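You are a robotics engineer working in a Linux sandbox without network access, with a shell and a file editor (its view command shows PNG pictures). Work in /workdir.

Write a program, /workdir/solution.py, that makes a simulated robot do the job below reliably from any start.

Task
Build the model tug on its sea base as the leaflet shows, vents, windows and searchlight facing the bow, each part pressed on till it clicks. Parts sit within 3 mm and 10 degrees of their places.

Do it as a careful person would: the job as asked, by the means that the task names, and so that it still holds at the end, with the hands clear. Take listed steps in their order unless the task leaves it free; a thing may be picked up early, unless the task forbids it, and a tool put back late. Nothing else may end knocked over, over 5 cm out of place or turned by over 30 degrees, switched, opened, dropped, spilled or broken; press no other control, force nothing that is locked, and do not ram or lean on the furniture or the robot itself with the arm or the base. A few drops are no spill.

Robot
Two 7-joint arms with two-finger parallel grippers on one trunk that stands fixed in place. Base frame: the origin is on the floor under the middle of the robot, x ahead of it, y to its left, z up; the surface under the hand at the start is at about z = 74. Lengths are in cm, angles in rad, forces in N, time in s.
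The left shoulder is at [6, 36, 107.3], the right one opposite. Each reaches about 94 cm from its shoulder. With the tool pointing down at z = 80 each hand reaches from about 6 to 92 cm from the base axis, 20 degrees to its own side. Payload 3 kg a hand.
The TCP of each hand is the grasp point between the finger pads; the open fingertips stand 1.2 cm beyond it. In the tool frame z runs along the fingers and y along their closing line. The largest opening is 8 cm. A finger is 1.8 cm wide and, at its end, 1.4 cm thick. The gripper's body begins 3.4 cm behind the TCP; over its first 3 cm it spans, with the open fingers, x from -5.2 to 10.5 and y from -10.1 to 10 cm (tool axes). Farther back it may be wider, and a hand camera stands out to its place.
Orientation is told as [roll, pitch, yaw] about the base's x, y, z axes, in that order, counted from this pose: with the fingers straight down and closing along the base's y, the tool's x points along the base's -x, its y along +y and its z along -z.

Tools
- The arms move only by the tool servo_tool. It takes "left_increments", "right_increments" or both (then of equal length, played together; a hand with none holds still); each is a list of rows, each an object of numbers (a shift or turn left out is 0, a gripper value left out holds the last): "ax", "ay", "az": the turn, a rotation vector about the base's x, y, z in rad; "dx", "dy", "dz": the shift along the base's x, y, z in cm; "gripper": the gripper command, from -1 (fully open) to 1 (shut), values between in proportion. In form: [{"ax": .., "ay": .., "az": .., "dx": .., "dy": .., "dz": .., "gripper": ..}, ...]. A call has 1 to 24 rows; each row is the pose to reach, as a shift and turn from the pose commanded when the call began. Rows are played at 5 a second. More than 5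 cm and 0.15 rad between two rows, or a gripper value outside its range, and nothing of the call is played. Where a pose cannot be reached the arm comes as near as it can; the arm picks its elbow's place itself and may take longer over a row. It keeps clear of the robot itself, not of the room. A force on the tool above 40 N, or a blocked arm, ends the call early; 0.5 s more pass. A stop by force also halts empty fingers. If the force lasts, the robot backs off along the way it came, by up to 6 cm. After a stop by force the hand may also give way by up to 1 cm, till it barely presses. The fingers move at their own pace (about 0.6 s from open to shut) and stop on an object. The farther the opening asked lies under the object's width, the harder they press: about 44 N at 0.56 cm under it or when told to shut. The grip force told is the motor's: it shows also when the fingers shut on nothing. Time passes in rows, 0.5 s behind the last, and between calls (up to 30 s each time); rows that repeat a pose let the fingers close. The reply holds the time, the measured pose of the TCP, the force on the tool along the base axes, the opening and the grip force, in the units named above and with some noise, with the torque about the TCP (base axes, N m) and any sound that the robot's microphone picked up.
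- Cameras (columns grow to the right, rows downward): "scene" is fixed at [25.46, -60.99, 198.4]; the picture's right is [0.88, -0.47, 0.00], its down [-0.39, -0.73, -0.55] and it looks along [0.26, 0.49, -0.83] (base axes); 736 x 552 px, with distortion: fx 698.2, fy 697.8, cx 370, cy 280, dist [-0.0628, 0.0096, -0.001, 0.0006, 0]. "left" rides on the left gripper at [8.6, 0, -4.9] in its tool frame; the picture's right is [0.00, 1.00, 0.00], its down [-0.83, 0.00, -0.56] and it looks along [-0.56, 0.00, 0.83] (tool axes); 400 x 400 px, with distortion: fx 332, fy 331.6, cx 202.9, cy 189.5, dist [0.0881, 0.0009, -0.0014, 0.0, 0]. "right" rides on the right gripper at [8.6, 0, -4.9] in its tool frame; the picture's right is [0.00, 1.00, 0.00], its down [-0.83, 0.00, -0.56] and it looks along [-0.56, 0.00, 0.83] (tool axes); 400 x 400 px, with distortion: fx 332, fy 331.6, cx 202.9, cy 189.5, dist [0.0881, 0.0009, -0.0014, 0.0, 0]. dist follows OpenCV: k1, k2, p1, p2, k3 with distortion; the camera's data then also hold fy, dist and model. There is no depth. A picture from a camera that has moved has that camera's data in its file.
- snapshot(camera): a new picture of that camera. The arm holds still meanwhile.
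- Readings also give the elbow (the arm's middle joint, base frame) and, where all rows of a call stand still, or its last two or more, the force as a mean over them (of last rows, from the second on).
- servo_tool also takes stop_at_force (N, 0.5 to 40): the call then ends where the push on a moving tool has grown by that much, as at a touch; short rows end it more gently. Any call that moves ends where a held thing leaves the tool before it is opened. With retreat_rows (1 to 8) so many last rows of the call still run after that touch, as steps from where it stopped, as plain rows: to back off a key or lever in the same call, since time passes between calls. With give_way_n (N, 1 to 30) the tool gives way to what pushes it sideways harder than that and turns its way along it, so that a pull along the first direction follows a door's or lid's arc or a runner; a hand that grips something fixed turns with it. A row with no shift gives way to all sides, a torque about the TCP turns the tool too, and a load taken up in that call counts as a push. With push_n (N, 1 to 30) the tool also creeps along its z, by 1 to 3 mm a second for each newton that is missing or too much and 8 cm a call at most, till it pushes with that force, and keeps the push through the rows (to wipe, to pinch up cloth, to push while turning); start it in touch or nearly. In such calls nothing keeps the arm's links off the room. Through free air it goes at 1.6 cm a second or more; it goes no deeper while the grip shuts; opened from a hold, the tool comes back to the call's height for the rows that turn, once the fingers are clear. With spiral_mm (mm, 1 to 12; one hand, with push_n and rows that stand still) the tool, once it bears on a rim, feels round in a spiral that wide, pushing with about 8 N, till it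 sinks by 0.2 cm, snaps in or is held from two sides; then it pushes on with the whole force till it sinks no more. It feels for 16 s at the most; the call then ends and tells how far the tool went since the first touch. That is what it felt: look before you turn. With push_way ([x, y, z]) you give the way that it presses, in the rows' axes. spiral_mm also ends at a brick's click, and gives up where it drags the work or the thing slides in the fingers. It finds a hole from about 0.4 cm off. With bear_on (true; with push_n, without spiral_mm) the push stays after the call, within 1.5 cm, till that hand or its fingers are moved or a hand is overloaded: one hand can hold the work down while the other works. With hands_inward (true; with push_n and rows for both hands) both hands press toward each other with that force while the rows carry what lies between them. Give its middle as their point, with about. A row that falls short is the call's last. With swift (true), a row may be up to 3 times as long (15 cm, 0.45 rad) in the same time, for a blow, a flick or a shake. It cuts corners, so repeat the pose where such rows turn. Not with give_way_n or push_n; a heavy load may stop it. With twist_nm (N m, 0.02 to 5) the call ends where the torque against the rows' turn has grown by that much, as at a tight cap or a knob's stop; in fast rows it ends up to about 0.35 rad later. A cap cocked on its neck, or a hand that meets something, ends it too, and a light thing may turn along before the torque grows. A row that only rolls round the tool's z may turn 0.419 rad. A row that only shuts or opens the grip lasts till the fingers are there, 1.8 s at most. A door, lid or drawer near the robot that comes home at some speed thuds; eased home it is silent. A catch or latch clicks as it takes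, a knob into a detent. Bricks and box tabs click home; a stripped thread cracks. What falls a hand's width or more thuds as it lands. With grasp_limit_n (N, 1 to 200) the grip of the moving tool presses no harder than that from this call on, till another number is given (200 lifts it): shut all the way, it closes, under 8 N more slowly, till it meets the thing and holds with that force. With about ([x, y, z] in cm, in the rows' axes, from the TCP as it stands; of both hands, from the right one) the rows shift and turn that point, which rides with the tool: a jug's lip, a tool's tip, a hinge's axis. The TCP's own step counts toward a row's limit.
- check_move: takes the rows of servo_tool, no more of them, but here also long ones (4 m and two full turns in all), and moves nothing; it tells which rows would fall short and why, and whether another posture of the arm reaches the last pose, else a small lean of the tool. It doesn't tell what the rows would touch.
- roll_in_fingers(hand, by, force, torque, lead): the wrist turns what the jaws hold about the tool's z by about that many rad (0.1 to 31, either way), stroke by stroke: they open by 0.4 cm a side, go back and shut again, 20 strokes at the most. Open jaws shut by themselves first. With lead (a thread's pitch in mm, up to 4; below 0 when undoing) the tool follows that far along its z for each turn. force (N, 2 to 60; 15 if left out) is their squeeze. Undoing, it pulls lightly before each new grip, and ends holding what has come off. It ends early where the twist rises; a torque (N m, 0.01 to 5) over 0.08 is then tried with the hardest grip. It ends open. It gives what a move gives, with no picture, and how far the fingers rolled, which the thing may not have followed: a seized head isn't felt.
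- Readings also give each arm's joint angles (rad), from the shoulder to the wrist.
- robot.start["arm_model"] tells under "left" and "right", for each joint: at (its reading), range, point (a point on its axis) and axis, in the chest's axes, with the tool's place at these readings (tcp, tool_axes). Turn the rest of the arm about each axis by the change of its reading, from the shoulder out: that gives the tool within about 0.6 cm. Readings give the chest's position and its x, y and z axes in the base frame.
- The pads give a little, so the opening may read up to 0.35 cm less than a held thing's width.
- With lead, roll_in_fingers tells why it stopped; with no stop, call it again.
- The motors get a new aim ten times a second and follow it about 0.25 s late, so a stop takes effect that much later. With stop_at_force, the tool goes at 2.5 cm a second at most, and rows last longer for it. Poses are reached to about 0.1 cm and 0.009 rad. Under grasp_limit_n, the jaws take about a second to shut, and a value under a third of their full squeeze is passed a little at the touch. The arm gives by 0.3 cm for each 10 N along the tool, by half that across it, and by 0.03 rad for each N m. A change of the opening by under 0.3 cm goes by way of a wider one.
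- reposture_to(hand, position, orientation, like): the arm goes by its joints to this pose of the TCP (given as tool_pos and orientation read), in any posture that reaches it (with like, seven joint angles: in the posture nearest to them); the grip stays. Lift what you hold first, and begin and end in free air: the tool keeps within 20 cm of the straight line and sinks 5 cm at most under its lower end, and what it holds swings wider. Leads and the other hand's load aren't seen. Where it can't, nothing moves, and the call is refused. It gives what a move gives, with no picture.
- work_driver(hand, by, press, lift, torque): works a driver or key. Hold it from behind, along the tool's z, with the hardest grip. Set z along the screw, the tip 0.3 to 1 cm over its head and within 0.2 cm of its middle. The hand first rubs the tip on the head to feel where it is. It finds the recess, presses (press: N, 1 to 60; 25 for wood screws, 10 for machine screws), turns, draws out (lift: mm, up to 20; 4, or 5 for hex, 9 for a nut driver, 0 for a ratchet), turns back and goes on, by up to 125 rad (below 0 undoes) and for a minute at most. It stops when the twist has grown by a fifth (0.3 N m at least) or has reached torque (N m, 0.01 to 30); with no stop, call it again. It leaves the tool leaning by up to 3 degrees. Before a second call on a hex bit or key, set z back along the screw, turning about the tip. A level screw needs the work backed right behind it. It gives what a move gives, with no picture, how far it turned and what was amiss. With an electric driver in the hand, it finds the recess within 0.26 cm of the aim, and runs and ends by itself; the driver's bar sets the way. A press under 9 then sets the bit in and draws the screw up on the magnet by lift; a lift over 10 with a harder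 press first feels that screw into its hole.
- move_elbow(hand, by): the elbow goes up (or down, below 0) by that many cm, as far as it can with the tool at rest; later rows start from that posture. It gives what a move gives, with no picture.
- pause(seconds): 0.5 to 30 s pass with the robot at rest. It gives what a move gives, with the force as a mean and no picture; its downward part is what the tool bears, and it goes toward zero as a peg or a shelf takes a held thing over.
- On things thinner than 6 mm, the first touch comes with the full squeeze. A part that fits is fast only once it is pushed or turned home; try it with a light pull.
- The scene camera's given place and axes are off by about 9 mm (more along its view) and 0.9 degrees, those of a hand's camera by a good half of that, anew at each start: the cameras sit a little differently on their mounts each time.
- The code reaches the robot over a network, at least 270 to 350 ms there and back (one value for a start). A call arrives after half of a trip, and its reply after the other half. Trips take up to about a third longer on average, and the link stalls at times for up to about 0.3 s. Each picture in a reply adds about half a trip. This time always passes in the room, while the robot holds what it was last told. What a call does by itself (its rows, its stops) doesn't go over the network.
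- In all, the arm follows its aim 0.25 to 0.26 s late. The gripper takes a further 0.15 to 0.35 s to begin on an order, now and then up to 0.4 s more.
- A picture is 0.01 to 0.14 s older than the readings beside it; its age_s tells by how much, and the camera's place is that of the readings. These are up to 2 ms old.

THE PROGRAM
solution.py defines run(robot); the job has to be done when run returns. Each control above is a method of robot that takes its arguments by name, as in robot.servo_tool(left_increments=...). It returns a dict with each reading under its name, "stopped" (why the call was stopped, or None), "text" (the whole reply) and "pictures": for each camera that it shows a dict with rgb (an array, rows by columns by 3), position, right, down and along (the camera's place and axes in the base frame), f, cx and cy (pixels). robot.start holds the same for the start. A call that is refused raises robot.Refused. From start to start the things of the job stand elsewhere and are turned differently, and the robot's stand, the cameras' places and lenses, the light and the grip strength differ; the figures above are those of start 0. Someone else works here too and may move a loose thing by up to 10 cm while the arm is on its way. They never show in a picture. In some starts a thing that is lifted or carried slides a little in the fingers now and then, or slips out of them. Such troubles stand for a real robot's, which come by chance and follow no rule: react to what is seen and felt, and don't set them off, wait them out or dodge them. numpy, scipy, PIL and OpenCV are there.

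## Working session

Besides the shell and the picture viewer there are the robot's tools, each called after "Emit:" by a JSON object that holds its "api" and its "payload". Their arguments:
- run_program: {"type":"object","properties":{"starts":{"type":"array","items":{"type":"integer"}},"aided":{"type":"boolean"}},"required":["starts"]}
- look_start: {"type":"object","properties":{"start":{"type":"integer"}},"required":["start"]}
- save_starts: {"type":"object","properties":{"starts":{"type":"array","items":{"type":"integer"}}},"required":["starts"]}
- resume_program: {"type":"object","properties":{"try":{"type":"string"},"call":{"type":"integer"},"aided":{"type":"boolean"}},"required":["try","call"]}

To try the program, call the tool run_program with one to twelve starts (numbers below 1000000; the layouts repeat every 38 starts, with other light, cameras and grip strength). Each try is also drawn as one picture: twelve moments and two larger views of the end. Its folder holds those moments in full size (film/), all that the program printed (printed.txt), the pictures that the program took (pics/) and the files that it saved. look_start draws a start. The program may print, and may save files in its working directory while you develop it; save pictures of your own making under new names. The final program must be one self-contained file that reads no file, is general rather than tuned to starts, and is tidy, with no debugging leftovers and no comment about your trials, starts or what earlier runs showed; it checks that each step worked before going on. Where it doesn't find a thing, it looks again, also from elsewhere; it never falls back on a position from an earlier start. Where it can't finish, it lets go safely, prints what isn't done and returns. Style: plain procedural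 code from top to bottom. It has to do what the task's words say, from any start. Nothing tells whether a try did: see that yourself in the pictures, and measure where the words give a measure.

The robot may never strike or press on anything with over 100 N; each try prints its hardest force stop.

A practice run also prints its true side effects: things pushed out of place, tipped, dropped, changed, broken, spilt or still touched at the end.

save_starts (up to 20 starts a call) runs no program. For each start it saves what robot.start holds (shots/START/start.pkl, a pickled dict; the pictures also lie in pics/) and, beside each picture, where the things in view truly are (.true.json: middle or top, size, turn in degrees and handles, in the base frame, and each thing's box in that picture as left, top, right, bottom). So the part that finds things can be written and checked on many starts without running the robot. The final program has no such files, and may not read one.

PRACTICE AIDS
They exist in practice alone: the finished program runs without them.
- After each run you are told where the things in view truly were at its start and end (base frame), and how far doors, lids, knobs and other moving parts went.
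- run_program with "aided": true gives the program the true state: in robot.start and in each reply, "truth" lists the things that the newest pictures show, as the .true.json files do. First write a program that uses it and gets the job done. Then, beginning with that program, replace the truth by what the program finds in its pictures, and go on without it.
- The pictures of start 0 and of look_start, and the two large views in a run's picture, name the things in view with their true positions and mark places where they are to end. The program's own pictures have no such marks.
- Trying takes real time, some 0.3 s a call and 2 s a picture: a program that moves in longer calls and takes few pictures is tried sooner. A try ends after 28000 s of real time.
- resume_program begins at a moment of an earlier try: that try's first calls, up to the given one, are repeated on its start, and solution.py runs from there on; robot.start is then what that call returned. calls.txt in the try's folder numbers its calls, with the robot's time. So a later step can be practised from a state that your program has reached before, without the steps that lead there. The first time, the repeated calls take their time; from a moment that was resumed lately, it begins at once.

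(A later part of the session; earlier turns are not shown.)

```bash
cd /workdir && cat build.sh && wc -l src/*.py dev/*.py && cat src/a_head.py src/b_parts.py
```

```text
#!/bin/bash
# build.sh [dev]: joins src/*.py into solution.py; with "dev" the logging tail is added
cd /workdir; cat src/*.py > solution.py; [ "$1" = dev ] && cat dev/tail.py >> solution.py; python3 -c "exec(open('solution.py').read())" && wc -l solution.py
   135 src/a_head.py
    93 src/b_parts.py
   116 src/c_arm.py
    54 src/d_see.py
   116 src/e_fit.py
   210 src/f_room.py
   136 src/g_plan.py
   307 src/h_job.py
    64 dev/cal0.py
     6 dev/crops.py
    15 dev/e1.py
    27 dev/e2.py
    50 dev/e3.py
    59 dev/e4.py
    67 dev/e5.py
    97 dev/e6.py
    80 dev/explib.py
    88 dev/fitm.py
    13 dev/kin0.py
    25 dev/off.py
    17 dev/ortho.py
    13 dev/overview.py
    64 dev/pmodels.py
    44 dev/s1.py
    12 dev/sheet.py
     9 dev/t0.py
    20 dev/t1.py
    27 dev/t2.py
    14 dev/t3.py
    16 dev/t4.py
    84 dev/tail.py
  2078 total
"""Builds the model steam tug on its sea base, in the leaflet's order."""
from itertools import product

import cv2
import numpy as np
from scipy.optimize import least_squares
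from scipy.spatial import ConvexHull, cKDTree
from scipy.spatial.transform import Rotation

# Lengths are in cm, angles in rad, forces in N. A pose is a 4 x 4 matrix.
TABLE_Z = 74.0
UP = np.array([0.0, 0.0, 1.0])
TOOL_DOWN = np.diag([-1.0, 1.0, -1.0])


# ---------------------------------------------------------------- poses

def pose_of(position=(0, 0, 0), rotation=np.eye(3)):
    pose = np.eye(4)
    pose[:3, :3], pose[:3, 3] = rotation, position
    return pose


def turn(vector):
    return cv2.Rodrigues(np.asarray(vector, float))[0]


def turn_vector(rotation):
    return Rotation.from_matrix(rotation[:3, :3]).as_rotvec()


def upright(x, y, z, yaw):
    return pose_of((x, y, z), turn(UP * yaw))


def yaw_of(pose):
    return np.arctan2(pose[1, 0], pose[0, 0])


def tilt_of(pose):
    return np.arccos(np.clip(pose[2, 2], -1, 1))


def wrap(angle):
    return (angle + np.pi) % (2 * np.pi) - np.pi


def inverse(pose):
    return pose_of(-pose[:3, :3].T @ pose[:3, 3], pose[:3, :3].T)


def carry(pose, points):
    return np.asarray(points) @ pose[:3, :3].T + pose[:3, 3]


def shifted(pose, shift):
    return pose_of(pose[:3, 3] + shift, pose[:3, :3])


def unit(vectors):
    return vectors / (np.linalg.norm(vectors, axis=-1, keepdims=True) + 1e-12)


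# ---------------------------------------------------------------- shapes

def block(x0, x1, y0, y1, z0, z1):
    return np.array([(x, y, z) for x in (x0, x1) for y in (y0, y1) for z in (z0, z1)], float)


def lathe(profile, axis=2, centre=(0, 0, 0), sides=20):
    """A round body from (place along the axis, radius) pairs."""
    angles = (np.arange(sides) + 0.5) * 2 * np.pi / sides
    rings = [np.c_[r * np.cos(angles), r * np.sin(angles), np.full(sides, h)] for h, r in profile]
    return np.roll(np.vstack(rings), axis + 1, axis=1) + centre


def loft(outline, levels):
    """A body from half an outline and (height, length scale, width scale) levels."""
    ring = np.vstack([outline, np.array(outline) * (1, -1)])
    return np.vstack([np.c_[ring * (sx, sy), np.full(len(ring), z)] for z, sx, sy in levels])


def peg(x, y, z, length, width, height, bevel=0.13, slope=0.25):
    body = block(-length / 2, length / 2, -width / 2, width / 2, 0, height - slope)
    top = block(bevel - length / 2, length / 2 - bevel, bevel - width / 2, width / 2 - bevel, height, height)
    return np.vstack([body, top[::2]]) + (x, y, z)


def make_model(solids):
    """Faces and edges of a thing made of convex solids, each given as (corner points, colour)."""
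    planes, first, colours, edges, corners = [], [], [], [], []
    for points, colour in solids:
        hull = ConvexHull(points)
        alike = np.abs(hull.equations[:, None] - hull.equations[None]).max(2) < 1e-4
        kept, face = np.unique(alike.argmax(1), return_inverse=True)
        face = face + len(planes)
        for i, neighbours in enumerate(hull.neighbors):
            for k, j in enumerate(neighbours):
                if face[i] < face[j]:
                    edges.append([*(np.delete(hull.simplices[i], k) + len(corners)), face[i], face[j]])
        first.append(len(planes))
        planes.extend(hull.equations[kept])
        colours.extend([colour] * len(kept))
        corners.extend(points)
    corners = np.array(corners)
    low, high = corners.min(0), corners.max(0)
    return dict(planes=np.array(planes), first=np.array(first), last=np.r_[first[1:], len(planes)],
                colours=np.array(colours, float), edges=np.array(edges), corners=corners,
                bounds=np.array([[p.min(0), p.max(0)] for p, _ in solids]),
                middle=(low + high) / 2, radius=np.linalg.norm(high - low) / 2, low=low, high=high)


def cast(model, pose, origin, rays):
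    """How far each ray runs till it meets the model, and the face that it meets (-1: none)."""
    start, way = carry(inverse(pose), origin), rays @ pose[:3, :3]
    way = np.where(np.abs(way) < 1e-9, 1e-9, way)
    depth, face = np.full(len(rays), np.inf), np.full(len(rays), -1)
    offset = model["middle"] - start
    near = np.flatnonzero(offset @ offset - (way @ offset) ** 2 < model["radius"] ** 2)
    if len(near) == 0:
        return depth, face
    crossings = (model["bounds"] - start)[None] / way[near, None, None]
    in_box = crossings.min(2).max(2) <= crossings.max(2).min(2)
    for k in np.flatnonzero(in_box.any(0)):
        chosen = near[in_box[:, k]]
        planes = model["planes"][model["first"][k]:model["last"][k]]
        slope = way[chosen] @ planes[:, :3].T
        slope[np.abs(slope) < 1e-9] = 1e-9
        reach = -(planes[:, :3] @ start + planes[:, 3]) / slope
        entries = np.where(slope < 0, reach, -np.inf)
        enter, leave = entries.max(1), np.where(slope > 0, reach, np.inf).min(1)
        hit = (enter < leave) & (enter > 0) & (enter < depth[chosen])
        depth[chosen[hit]] = enter[hit]
        face[chosen[hit]] = entries.argmax(1)[hit] + model["first"][k]
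    return depth, face


# ---------------------------------------------------------------- the kit
# A part's origin is the middle of its underside and its x points to the bow. Colours are multiples of the table's.

WHITE, GREY, BLACK = (2.0, 1.9, 1.7), (1.6, 1.52, 1.38), (0.35, 0.35, 0.35)
BRASS, WOOD, DARK_WOOD = (1.8, 1.48, 0.82), (1.1, 0.72, 0.5), (0.45, 0.37, 0.33)
RED, YELLOW, GREEN = (1.6, 0.55, 0.48), (2.0, 1.52, 0.5), (0.42, 0.72, 0.5)
PINE, GLASS, SEA = (1.3, 0.92, 0.6), (1.5, 1.65, 1.65), (0.7, 1.15, 1.25)
UNKNOWN = (np.nan, np.nan, np.nan)

SEA_OUTLINE = [(-15.86, 3.7), (-15.42, 5.15), (-14.3, 6.19), (-12.94, 6.65), (11.08, 6.65), (12.73, 6.36),
               (14.63, 5.09), (15.61, 3.26), (15.84, 1.67)]
HULL_OUTLINE = [(-12.95, 0), (-12.5, 0.8), (-11.7, 1.45), (-10, 2.1), (-8, 2.5), (-5, 2.72), (0, 2.78), (3, 2.7),
                (5.5, 2.5), (8, 2.03), (10.5, 1.17), (12.95, 0)]
BOAT_OUTLINE = [(-1.73, 0), (-1.2, 0.47), (-0.6, 0.75), (0, 0.8), (0.6, 0.75), (1.2, 0.47), (1.73, 0)]

SOLIDS = {
    "base": [(loft(SEA_OUTLINE, [(0, 1.038, 1.086), (1.73, 1.038, 1.086)]), DARK_WOOD),
             (loft(SEA_OUTLINE, [(1.73, 1, 1), (2.4, 1, 1)]), SEA),
             (block(-3.5, 3.5, -7.3, -7, 0.34, 1.5), BRASS),
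             (peg(-5, 1.2, 2.4, 4.0, 1.38, 0.9), GREY), (peg(5.5, 1.2, 2.4, 1.16, 1.38, 0.9), GREY),
             (peg(9.2, -4.3, 2.4, 0.78, 0.78, 0.7), GREY)],
    "hull": [(loft(HULL_OUTLINE, [(0, 0.95, 0.92), (0.74, 0.962, 0.94)]), (0.75, 0.32, 0.28)),
             (loft(HULL_OUTLINE, [(0.74, 0.962, 0.94), (2.5, 0.992, 0.987)]), GREEN),
             (loft(HULL_OUTLINE, [(2.5, 0.992, 0.987), (2.9, 0.998, 0.997)]), GREY),
             (loft(HULL_OUTLINE, [(2.9, 0.998, 0.997), (3.0, 1, 1)]), GREEN),
             (loft(HULL_OUTLINE, [(2.9, 0.97, 0.9), (3.01, 0.97, 0.9)]), (1.15, 0.95, 0.72)),
             (peg(-9.8, 0, 3, 0.84, 1.26, 0.5), GREY), (peg(-3.5, 0, 3, 2.85, 1.25, 0.7), GREY),
             (peg(4.2, 0, 3, 1.03, 1.25, 0.7), GREY), (peg(9.1, 0, 3, 0.62, 0.62, 0.9), GREY)],
    "deckhouse": [(block(-6.85, 6.85, -1.77, 1.77, 0, 2.2), WHITE), (block(4, 5, -1.79, 1.79, 0.12, 1.86), WOOD),
                  *[(lathe([(-1.79, 0.33), (1.79, 0.33)], 1, (x, 0, 1.25), 10), BLACK) for x in (-5.2, -3, -0.8, 1.4)],
                  (peg(-5.1, 0, 2.2, 1.18, 0.43, 0.55), GREY), (peg(1, 0, 2.2, 0.89, 0.89, 0.87), GREY),
                  *[(peg(-2.2, y, 2.2, 0.39, 0.39, 0.68), GREY) for y in (-1.05, 1.05)],
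                  (peg(4.7, 0, 2.2, 1.37, 0.98, 0.57), GREY)],
    "vent": [(lathe([(0, 0.69), (0.18, 0.69)]), WHITE), (lathe([(0.18, 0.56), (3.09, 0.56)]), WHITE),
             (lathe([(-0.66, 0.19), (-0.4, 0.55), (0, 0.71), (0.66, 0.75)], 0, (0, 0, 3.09)), WHITE),
             (lathe([(0.56, 0.63), (0.68, 0.63)], 0, (0, 0, 3.09)), RED)],
    "lifeboat": [(loft(BOAT_OUTLINE, [(0, 0.82, 0.86), (1.29, 1, 1)]), (1.9, 1.0, 0.5)),
                 *[(block(x - 0.07, x + 0.07, -0.75, 0.75, 1.25, 1.33), WHITE) for x in (-0.6, 0.6)]],
    "smokestack": [(lathe([(0, 1.24), (0.3, 1.24)]), YELLOW), (lathe([(0.3, 1.1), (4.6, 1.1)]), YELLOW),
                   (lathe([(3.58, 1.12), (4.09, 1.12)]), RED), (lathe([(4.6, 1.13), (5.83, 1.13)]), BLACK)],
    "wheelhouse": [(block(-1.57, 1.57, -1.67, 1.67, 0, 2.6), WOOD),
                   (block(0.1, 1.3, -1.69, 1.69, 1.29, 2.3), GLASS),
                   *[(block(1.4, 1.59, y - 0.4, y + 0.4, 1.29, 2.3), GLASS) for y in (-1.05, 0, 1.05)],
                   (peg(0, 0, 2.6, 1.18, 0.77, 0.52), GREY)],
    "roof": [(block(-1.9, 1.9, -1.96, 1.96, 0, 0.92), (1.18, 1.18, 1.14)),
             (lathe([(0.92, 0.15), (1.76, 0.15)], 2, (0.8, 0, 0), 8), BRASS),
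             (lathe([(0.31, 0.49), (1.28, 0.49)], 0, (0, 0, 1.76)), BRASS),
             (lathe([(1.28, 0.38), (1.33, 0.38)], 0, (0, 0, 1.76)), WHITE)],
    "mast": [(block(-0.73, 0.73, -0.73, 0.73, 0, 1.73), PINE), (lathe([(1.73, 0.36), (9.19, 0.23)], sides=12), PINE),
             (lathe([(9.19, 0.29), (9.7, 0.29)], sides=12), BRASS),
             (lathe([(-1.71, 0.155), (1.71, 0.155)], 1, (0, 0, 7.38), 8), PINE)],
    "winch": [(block(-0.99, 0.99, -1.28, 1.28, 0, 0.74), BLACK),
              *[(block(-0.78, 0.78, y * 1.07, y * 1.29, 0.74, 2.05), BLACK) for y in (-1, 1)],
              (lathe([(-1.07, 0.59), (1.07, 0.59)], 1, (0, 0, 1.42)), BRASS)],
    "buoy": [(lathe([(0, 1.15), (1.2, 1.15)]), RED), (lathe([(1.2, 0.8), (3.19, 0.27)]), RED),
             (lathe([(3.19, 0.39), (3.77, 0.39)], sides=12), WHITE)],
    "leaflet": [(block(0, 21, -21.8, 21.8, 0, 4), (0.7, 0.5, 0.36)),
                (np.array([(x, y, z) for x, z in ((0.5, 4.4), (0.6, 4), (19.7, 4), (19.7, 30.6)) for y in (-21, 21)]),
                 GREY)],
}
MODELS = {kind: make_model(solids) for kind, solids in SOLIDS.items()}

# The leaflet's steps: the part's name, its kind and its seat in the sea base's frame.
STEPS = [("hull", "hull", (0, 1.2, 2.4)),
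         ("deckhouse", "deckhouse", (0, 1.2, 5.4)),
         ("port vent", "vent", (-2.2, 2.25, 7.6)),
         ("starboard vent", "vent", (-2.2, 0.15, 7.6)),
         ("lifeboat", "lifeboat", (-5.1, 1.2, 7.6)),
         ("smokestack", "smokestack", (1, 1.2, 7.6)),
         ("wheelhouse", "wheelhouse", (5, 1.2, 7.6)),
         ("roof", "roof", (5, 1.2, 10.2)),
         ("mast", "mast", (9.1, 1.2, 5.4)),
         ("winch", "winch", (-9.8, 1.2, 5.4)),
         ("buoy", "buoy", (9.2, -4.3, 2.4))]
# How many turns of a part fit its peg alike. The round ones have a square socket underneath.
SYMMETRY = {"lifeboat": 2, "mast": 2, "winch": 2, "smokestack": 4, "buoy": 4}
ROUND = ("smokestack", "buoy")
# The quarter turns after which a part looks nearly the same.
LOOKALIKES = {"hull": (0, 2), "deckhouse": (0, 2), "vent": (0, 1, 2, 3), "wheelhouse": (0, 1, 2, 3),
              "roof": (0, 1, 2, 3), "mast": (0, 1), "winch": (0, 1)}
# Ways to hold a standing part: the fingers' closing line (degrees from the bow), the TCP's height, the width there.
GRIPS = {"hull": [(90, 2.3, 5.6)],
         "deckhouse": [(90, 1.6, 3.55)],
         "vent": [(0, 3.1, 1.35), (90, 3.1, 1.4)],
         "lifeboat": [(90, 1.45, 1.55), (0, 1.45, 3.4)],
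         "smokestack": [(angle, 5.1, 2.25) for angle in range(0, 180, 15)],
         "wheelhouse": [(90, 2.0, 3.35), (0, 2.0, 3.15)],
         "roof": [(90, 1.35, 3.92), (0, 1.35, 3.8)],
         "mast": [(0, 7.4, 0.5), (90, 9.0, 0.5)],
         "winch": [(90, 1.6, 2.57), (0, 1.5, 1.9)],
         "buoy": [(angle, 1.35, 2.3) for angle in range(0, 180, 15)]}
```

```bash
cd /workdir && cat src/c_arm.py src/d_see.py src/e_fit.py
```

```text
# ---------------------------------------------------------------- the arms

HANDS = ("left", "right")
SIDE = {"left": 1, "right": -1}
OTHER = {"left": "right", "right": "left"}
ARM_LENGTH, WRIST_BACK, WRIST_OFFSET = 71.9, 20.7, 8.8
ROW_SHIFT, ROW_TURN = 4.5, 0.135

rig = {}     # the robot, its last readings, the hand cameras' mounts and the sounds heard


def tool_at(position, yaw, lean=(0, 0, 0)):
    """A tool pose: fingers down, turned by yaw, then leant by a turn about the room's axes."""
    return pose_of(position, turn(lean) @ turn(UP * yaw) @ TOOL_DOWN)


def tool_pose(hand):
    return rig["pose"][hand]


def opening(hand):
    return rig["reading"][f"{hand}_gripper_width"]


def note(reply):
    """Keeps a reply's readings and sounds."""
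    rig["reading"].update({key: value for key, value in reply.items() if key.startswith(HANDS)})
    for hand in HANDS:
        rotation = Rotation.from_euler("xyz", rig["reading"][f"{hand}_orientation"]).as_matrix()
        rig["pose"][hand] = pose_of(rig["reading"][f"{hand}_tool_pos"], rotation @ TOOL_DOWN)
    for line in reply["text"].splitlines():
        if line.startswith("heard"):
            rig["heard"] += [word.strip(",.") for word in line.split()[1:]]
    return reply


def shoulder(hand):
    return np.add(rig["start"]["chest position"], rig["start"]["arm_model"][hand]["point"][1])


def wrist_window(hand, position):
    """The middle and half width of the tool yaws that the last joint allows at a place."""
    arm = rig["start"]["arm_model"][hand]
    way = position - shoulder(hand)
    low, high = arm["range"][6]
    return np.arctan2(way[1], way[0]) + np.sign(arm["axis"][6][2]) * (low + high) / 2, (high - low) / 2


def coordinates(hand, pose):
    """A tool pose as position, yaw (counted the way that the wrist has to turn) and lean."""
    rotation = pose[:3, :3] @ TOOL_DOWN
    middle, _ = wrist_window(hand, pose[:3, 3])
    yaw = np.arctan2(rotation[1, 0] - rotation[0, 1], rotation[0, 0] + rotation[1, 1])
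    return np.r_[pose[:3, 3], middle + wrap(yaw - middle), turn_vector(rotation @ turn(-UP * yaw))]


def reach_to_spare(hand, pose):
    """How far (cm) a tool pose lies inside the arm's reach; a wrist near its stop counts as well."""
    along = pose[:3, 2]
    way = pose[:3, 3] - WRIST_BACK * along - shoulder(hand)
    stretch = np.hypot(way @ along, np.linalg.norm(way - (way @ along) * along) - WRIST_OFFSET)
    middle, half = wrist_window(hand, pose[:3, 3])
    return min(ARM_LENGTH - stretch, 10 * (half - 0.25 - abs(coordinates(hand, pose)[3] - middle)),
               SIDE[hand] * pose[1, 3] + 26)


def path_through(hand, poses, pace=1.0):
    """The poses of the rows that lead through the given ones, gently at both ends."""
    points = np.array([coordinates(hand, pose) for pose in poses])
    steps = np.diff(points, axis=0)
    lengths = np.maximum(np.linalg.norm(steps[:, :3], axis=1) / ROW_SHIFT,
                         (np.abs(steps[:, 3]) + np.linalg.norm(steps[:, 4:], axis=1)) / ROW_TURN)
    marks = np.r_[0, np.cumsum(lengths + 1e-6)]
    speeds = np.r_[0.5, np.ones(max(0, int(np.ceil(marks[-1] / pace - 1.15)))), 0.5, 0.15]
    places = np.cumsum(speeds) / speeds.sum() * marks[-1]
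    rows = np.array([np.interp(places, marks, column) for column in points.T]).T
    return [tool_at(row[:3], row[3], row[4:]) for row in rows]


def rows_from(origin, poses, width=None):
    names = ("dx", "dy", "dz", "ax", "ay", "az")
    grip = {} if width is None else {"gripper": float(np.clip(1 - width / 4, -1, 1))}
    return [dict(zip(names, map(float, np.r_[pose[:3, 3] - origin[:3, 3],
                                             turn_vector(pose[:3, :3] @ origin[:3, :3].T)])), **grip) for pose in poses]


def servo(hand, rows, **options):
    return note(rig["robot"].servo_tool(**{f"{hand}_increments": rows}, **options))


def move(hand, *poses, width=None, pace=1.0, **options):
    """Moves the tool through the poses and lets it settle. Tells whether it got there."""
    origin = tool_pose(hand)
    path = path_through(hand, [origin, *poses], pace) + [poses[-1]] * 2
    for first in range(0, len(path), 24):
        stretch = path[first:first + 24]
        if servo(hand, rows_from(origin, stretch, width), **options)["stopped"]:
            return False
        origin = stretch[-1]
    return np.linalg.norm(tool_pose(hand)[:3, 3] - origin[:3, 3]) < 1


def set_opening(hand, width, **options):
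    servo(hand, rows_from(np.eye(4), [np.eye(4)] * 2, width), **options)


def hand_boxes(width):
    """The fingers, the gripper's body, its camera and the wrist, as (low, high) corners in the tool frame."""
    fingers = [((-x, side * width / 2, z0), (x, side * (width / 2 + thick), z1)) for side in (-1, 1)
               for x, thick, z0, z1 in ((0.9, 1.45, -0.3, 1.2), (1.0, 2.0, -1.6, -0.3), (1.05, 2.7, -3.4, -1.6))]
    body = [((-2.0, -10.2, -6), (2.0, 10.2, -3.4)), ((-3.2, -10.4, -12), (3.2, 10.4, -6)),
            ((-5.3, -2.2, -9), (0, 2.2, -4.6)), ((0, -0.8, -9), (8, 0.8, -5)), ((6.6, -1.8, -8), (10.6, 1.8, -3.0)),
            ((-6, -6, -28), (6, 6, -10))]
    return np.sort(np.array(fingers + body, float), axis=1)


# ---------------------------------------------------------------- the hand cameras

def camera_frame(picture):
    u, _, vt = np.linalg.svd(np.array([picture["right"], picture["down"], picture["along"]], float).T)
    return pose_of(picture["position"], u @ vt)


def view_of(hand, picture):
    frame = camera_frame(picture)
    lens = np.array([[picture["f"], 0, picture["cx"]], [0, picture["fy"], picture["cy"]], [0, 0, 1]], float)
    return dict(hand=hand, rgb=np.asarray(picture["rgb"])[..., :3], frame=frame, lens=lens, width=opening(hand),
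                dist=np.array(picture["dist"], float), tool=frame @ inverse(rig["mount"][hand]))


def take_view(hand):
    return view_of(hand, rig["robot"].snapshot(camera=hand)["pictures"][hand])


def camera_of(view):
    return view["frame"] @ rig["trim"][view["hand"]]


def project(view, points):
    """The pixels of points in the room; what lies far off the camera's axis lands outside the picture."""
    local = carry(inverse(camera_of(view)), points)
    x, y = (np.clip(local[..., i] / np.maximum(local[..., 2], 0.01), -1, 1) for i in (0, 1))
    k1, k2, p1, p2, k3 = view["dist"]
    r = x * x + y * y
    gain = 1 + r * (k1 + r * (k2 + r * k3))
    bent = np.stack([x * gain + 2 * p1 * x * y + p2 * (r + 2 * x * x),
                     y * gain + 2 * p2 * x * y + p1 * (r + 2 * y * y)], -1)
    return bent * view["lens"].diagonal()[:2] + view["lens"][:2, 2]


def rays_through(view, pixels):
    flat = cv2.undistortPoints(np.reshape(pixels, (-1, 1, 2)).astype(float), view["lens"], view["dist"])[:, 0]
    return unit(np.c_[flat, np.ones(len(flat))] @ camera_of(view)[:3, :3].T)


def on_plane(view, pixels, z):
    origin, rays = camera_of(view)[:3, 3], rays_through(view, pixels)
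    return origin + rays * ((z - origin[2]) / np.minimum(rays[:, 2], -0.01))[:, None]


def inside(view, pixels, border=0):
    return ((pixels >= border) & (pixels <= np.array(view["rgb"].shape[1::-1]) - 1 - border)).all(-1)


def aimed_at(hand, target, distance, yaw, pitch=0.0):
    """The tool pose that puts a point in the middle of the hand's picture; pitch makes the view steeper."""
    pose = tool_at((0, 0, 0), yaw, turn(UP * yaw) @ (0, pitch, 0))
    return shifted(pose, target - carry(pose @ rig["mount"][hand], (0, 0, distance)))


# ---------------------------------------------------------------- fitting shapes to pictures
# A scene is a list of (model, pose) that stand on the table.

def fingers_in(view):
    """The camera's own fingers as a scene, a little larger than they are."""
    solids = [(block(*(box + [[-0.1], [0.1]]).T.ravel()), UNKNOWN) for box in hand_boxes(view["width"])[:6]]
    if "fingers" not in view:
        view["fingers"] = [(make_model(solids), view["tool"])]
    return view["fingers"]


def render(scene, origin, rays):
    """The depth and the colour that each ray meets."""
    nearest, colours = np.full(len(rays), np.inf), np.ones((len(rays), 3))
    for model, pose in scene:
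        depth, face = cast(model, pose, origin, rays)
        hit = depth < nearest
        nearest[hit] = depth[hit]
        colours[hit] = lit(model["colours"][face[hit]], model["planes"][face[hit], :3] @ pose[2, :3])
    return nearest, colours


def lit(colours, upward):
    """Colours as they show on faces that look up by so much: the light comes from above and leaves a sheen."""
    return colours * (0.5 + 0.45 * upward.clip(-0.6, 1))[..., None] + 0.3 * upward.clip(0, 1)[..., None]


def visible_edges(model, pose, view, others, spacing=4):
    """Points on the model's edges that show in a view: in its frame, their pixels, normals and colour steps."""
    origin = camera_of(view)[:3, 3]
    eye, edges, planes = carry(inverse(pose), origin), model["edges"], model["planes"]
    facing = (planes[:, :3] @ eye + planes[:, 3] > 0)[edges[:, 2:]]
    sharp = (planes[edges[:, 2], :3] * planes[edges[:, 3], :3]).sum(1) < 0.8
    edges = edges[facing.any(1) & (sharp | ~facing.all(1))]
    a, b = model["corners"][edges[:, 0]], model["corners"][edges[:, 1]]
    lengths = view["lens"][0, 0] * np.linalg.norm(unit(b - eye) - unit(a - eye), axis=1) + 1e-9
    ends = np.cumsum(lengths)
    spacing = np.clip(ends[-1] / 150, 1.5, spacing)
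    places = np.arange(spacing / 2, ends[-1], spacing)
    k = np.searchsorted(ends, places)
    local = b[k] + (a[k] - b[k]) * ((ends[k] - places) / lengths[k])[:, None]
    pixels = project(view, carry(pose, local))
    along = unit(project(view, carry(pose, local + 0.01 * unit(b[k] - a[k]))) - pixels)
    shown = inside(view, pixels, 4)
    local, pixels, normals = local[shown], pixels[shown], along[shown, ::-1] * (-1, 1)
    if len(local) == 0:
        return local, pixels, normals, local
    ways = carry(pose, local) - origin
    rays = np.vstack([unit(ways), rays_through(view, pixels + normals), rays_through(view, pixels - normals)])
    depth, colours = render([(model, pose), *others, *fingers_in(view)], origin, rays)
    steps = np.subtract(*colours.reshape(3, -1, 3)[1:])
    shown = (depth[:len(ways)] > np.linalg.norm(ways, axis=1) - 0.05) & (np.linalg.norm(steps, axis=1) > 0.25)
    return local[shown], pixels[shown], normals[shown], unit(steps[shown])


def find_edges(view, pixels, normals, steps, reach):
    """How far along its normal each pixel's colour step truly lies, and how clear it is (0 to 1)."""
    offsets = np.arange(-reach - 1, reach + 1.01, 0.5)
    image, profile = view["rgb"].astype(np.float32), 0
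    for aside in (-1, 0, 1):
        spots = (pixels + aside * normals[:, ::-1] * (1, -1))[:, None] + offsets[:, None] * normals[:, None]
        profile = profile + cv2.remap(image, spots.astype(np.float32), None, cv2.INTER_CUBIC,
                                      borderMode=cv2.BORDER_REPLICATE) / 3
    slope = ((profile[:, 2:] - profile[:, :-2]) * steps[:, None]).sum(2)
    before, here, after, offsets = slope[:, :-2], slope[:, 1:-1], slope[:, 2:], offsets[2:-2]
    scores = np.where((here >= after) & (here > before), here * np.exp(-0.8 * (offsets / reach) ** 2), 0)
    best = np.arange(len(scores)), scores.argmax(1)
    bend = np.minimum(before - 2 * here + after, -1e-6)[best]
    clear = np.clip(scores[best] / 12, 0, 1) * (scores[best] > 3)
    return offsets[best[1]] + np.clip(0.25 * (before - after)[best] / bend, -0.5, 0.5), clear


def nudge(values):
    return pose_of(values[:3], turn(values[3:]))


ON_TABLE = (3, 3, 1e-4, 1e-5, 1e-5, 0.5)


def fit_pose(model, pose, views, others=(), reaches=(6, 3, 2), doubt=ON_TABLE, axes=np.eye(3), trimmed=()):
    """Moves a pose till the model's edges lie on those in the views, and with it the trimmed hands' cameras.
    doubt tells how far it may be off along and about the axes. Gives the pose and the share of edges that fit."""
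    pivot = pose_of(carry(pose, model["middle"]), axes)
    scale = np.r_[doubt, [1, 1, 1, 0.015, 0.015, 0.015] * len(trimmed)]
    trims, values = dict(rig["trim"]), np.zeros(len(scale))

    def apply(values):
        changes = (values * scale).reshape(-1, 6)
        rig["trim"].update({hand: trims[hand] @ nudge(change) for hand, change in zip(trimmed, changes[1:])})
        return pivot @ nudge(changes[0]) @ inverse(pivot) @ pose

    def misses(values, found):
        moved = apply(values)
        return np.concatenate([((project(view, carry(moved, local)) - goal) * normals).sum(1)
                               for view, local, goal, normals, _ in found])

    for reach in reaches:
        found = []
        for view in views:
            local, pixels, normals, steps = visible_edges(model, apply(values), view, others)
            if len(local):
                offsets, clear = find_edges(view, pixels, normals, steps, reach)
                found.append((view, local, pixels + offsets[:, None] * normals, normals, clear))
        if not found:
            return pose, 0.0
        clear, miss = np.concatenate([entry[4] for entry in found]), misses(values, found)
        slopes = np.array([(misses(values + step, found) - miss) / 1e-3 for step in 1e-3 * np.eye(len(scale))]).T
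        step, left = np.zeros(len(scale)), miss
        for softness in (reach / 2, reach / 3, reach / 4, reach / 4):
            weighted = slopes.T * (0.2 * clear / (1 + (left / softness) ** 2))
            step = -np.linalg.solve(weighted @ slopes + np.eye(len(scale)), weighted @ miss + values)
            left = miss + slopes @ step
        values = values + step
    return apply(values), float(np.mean((np.abs(left) < 1.3) & (clear > 0)))
```

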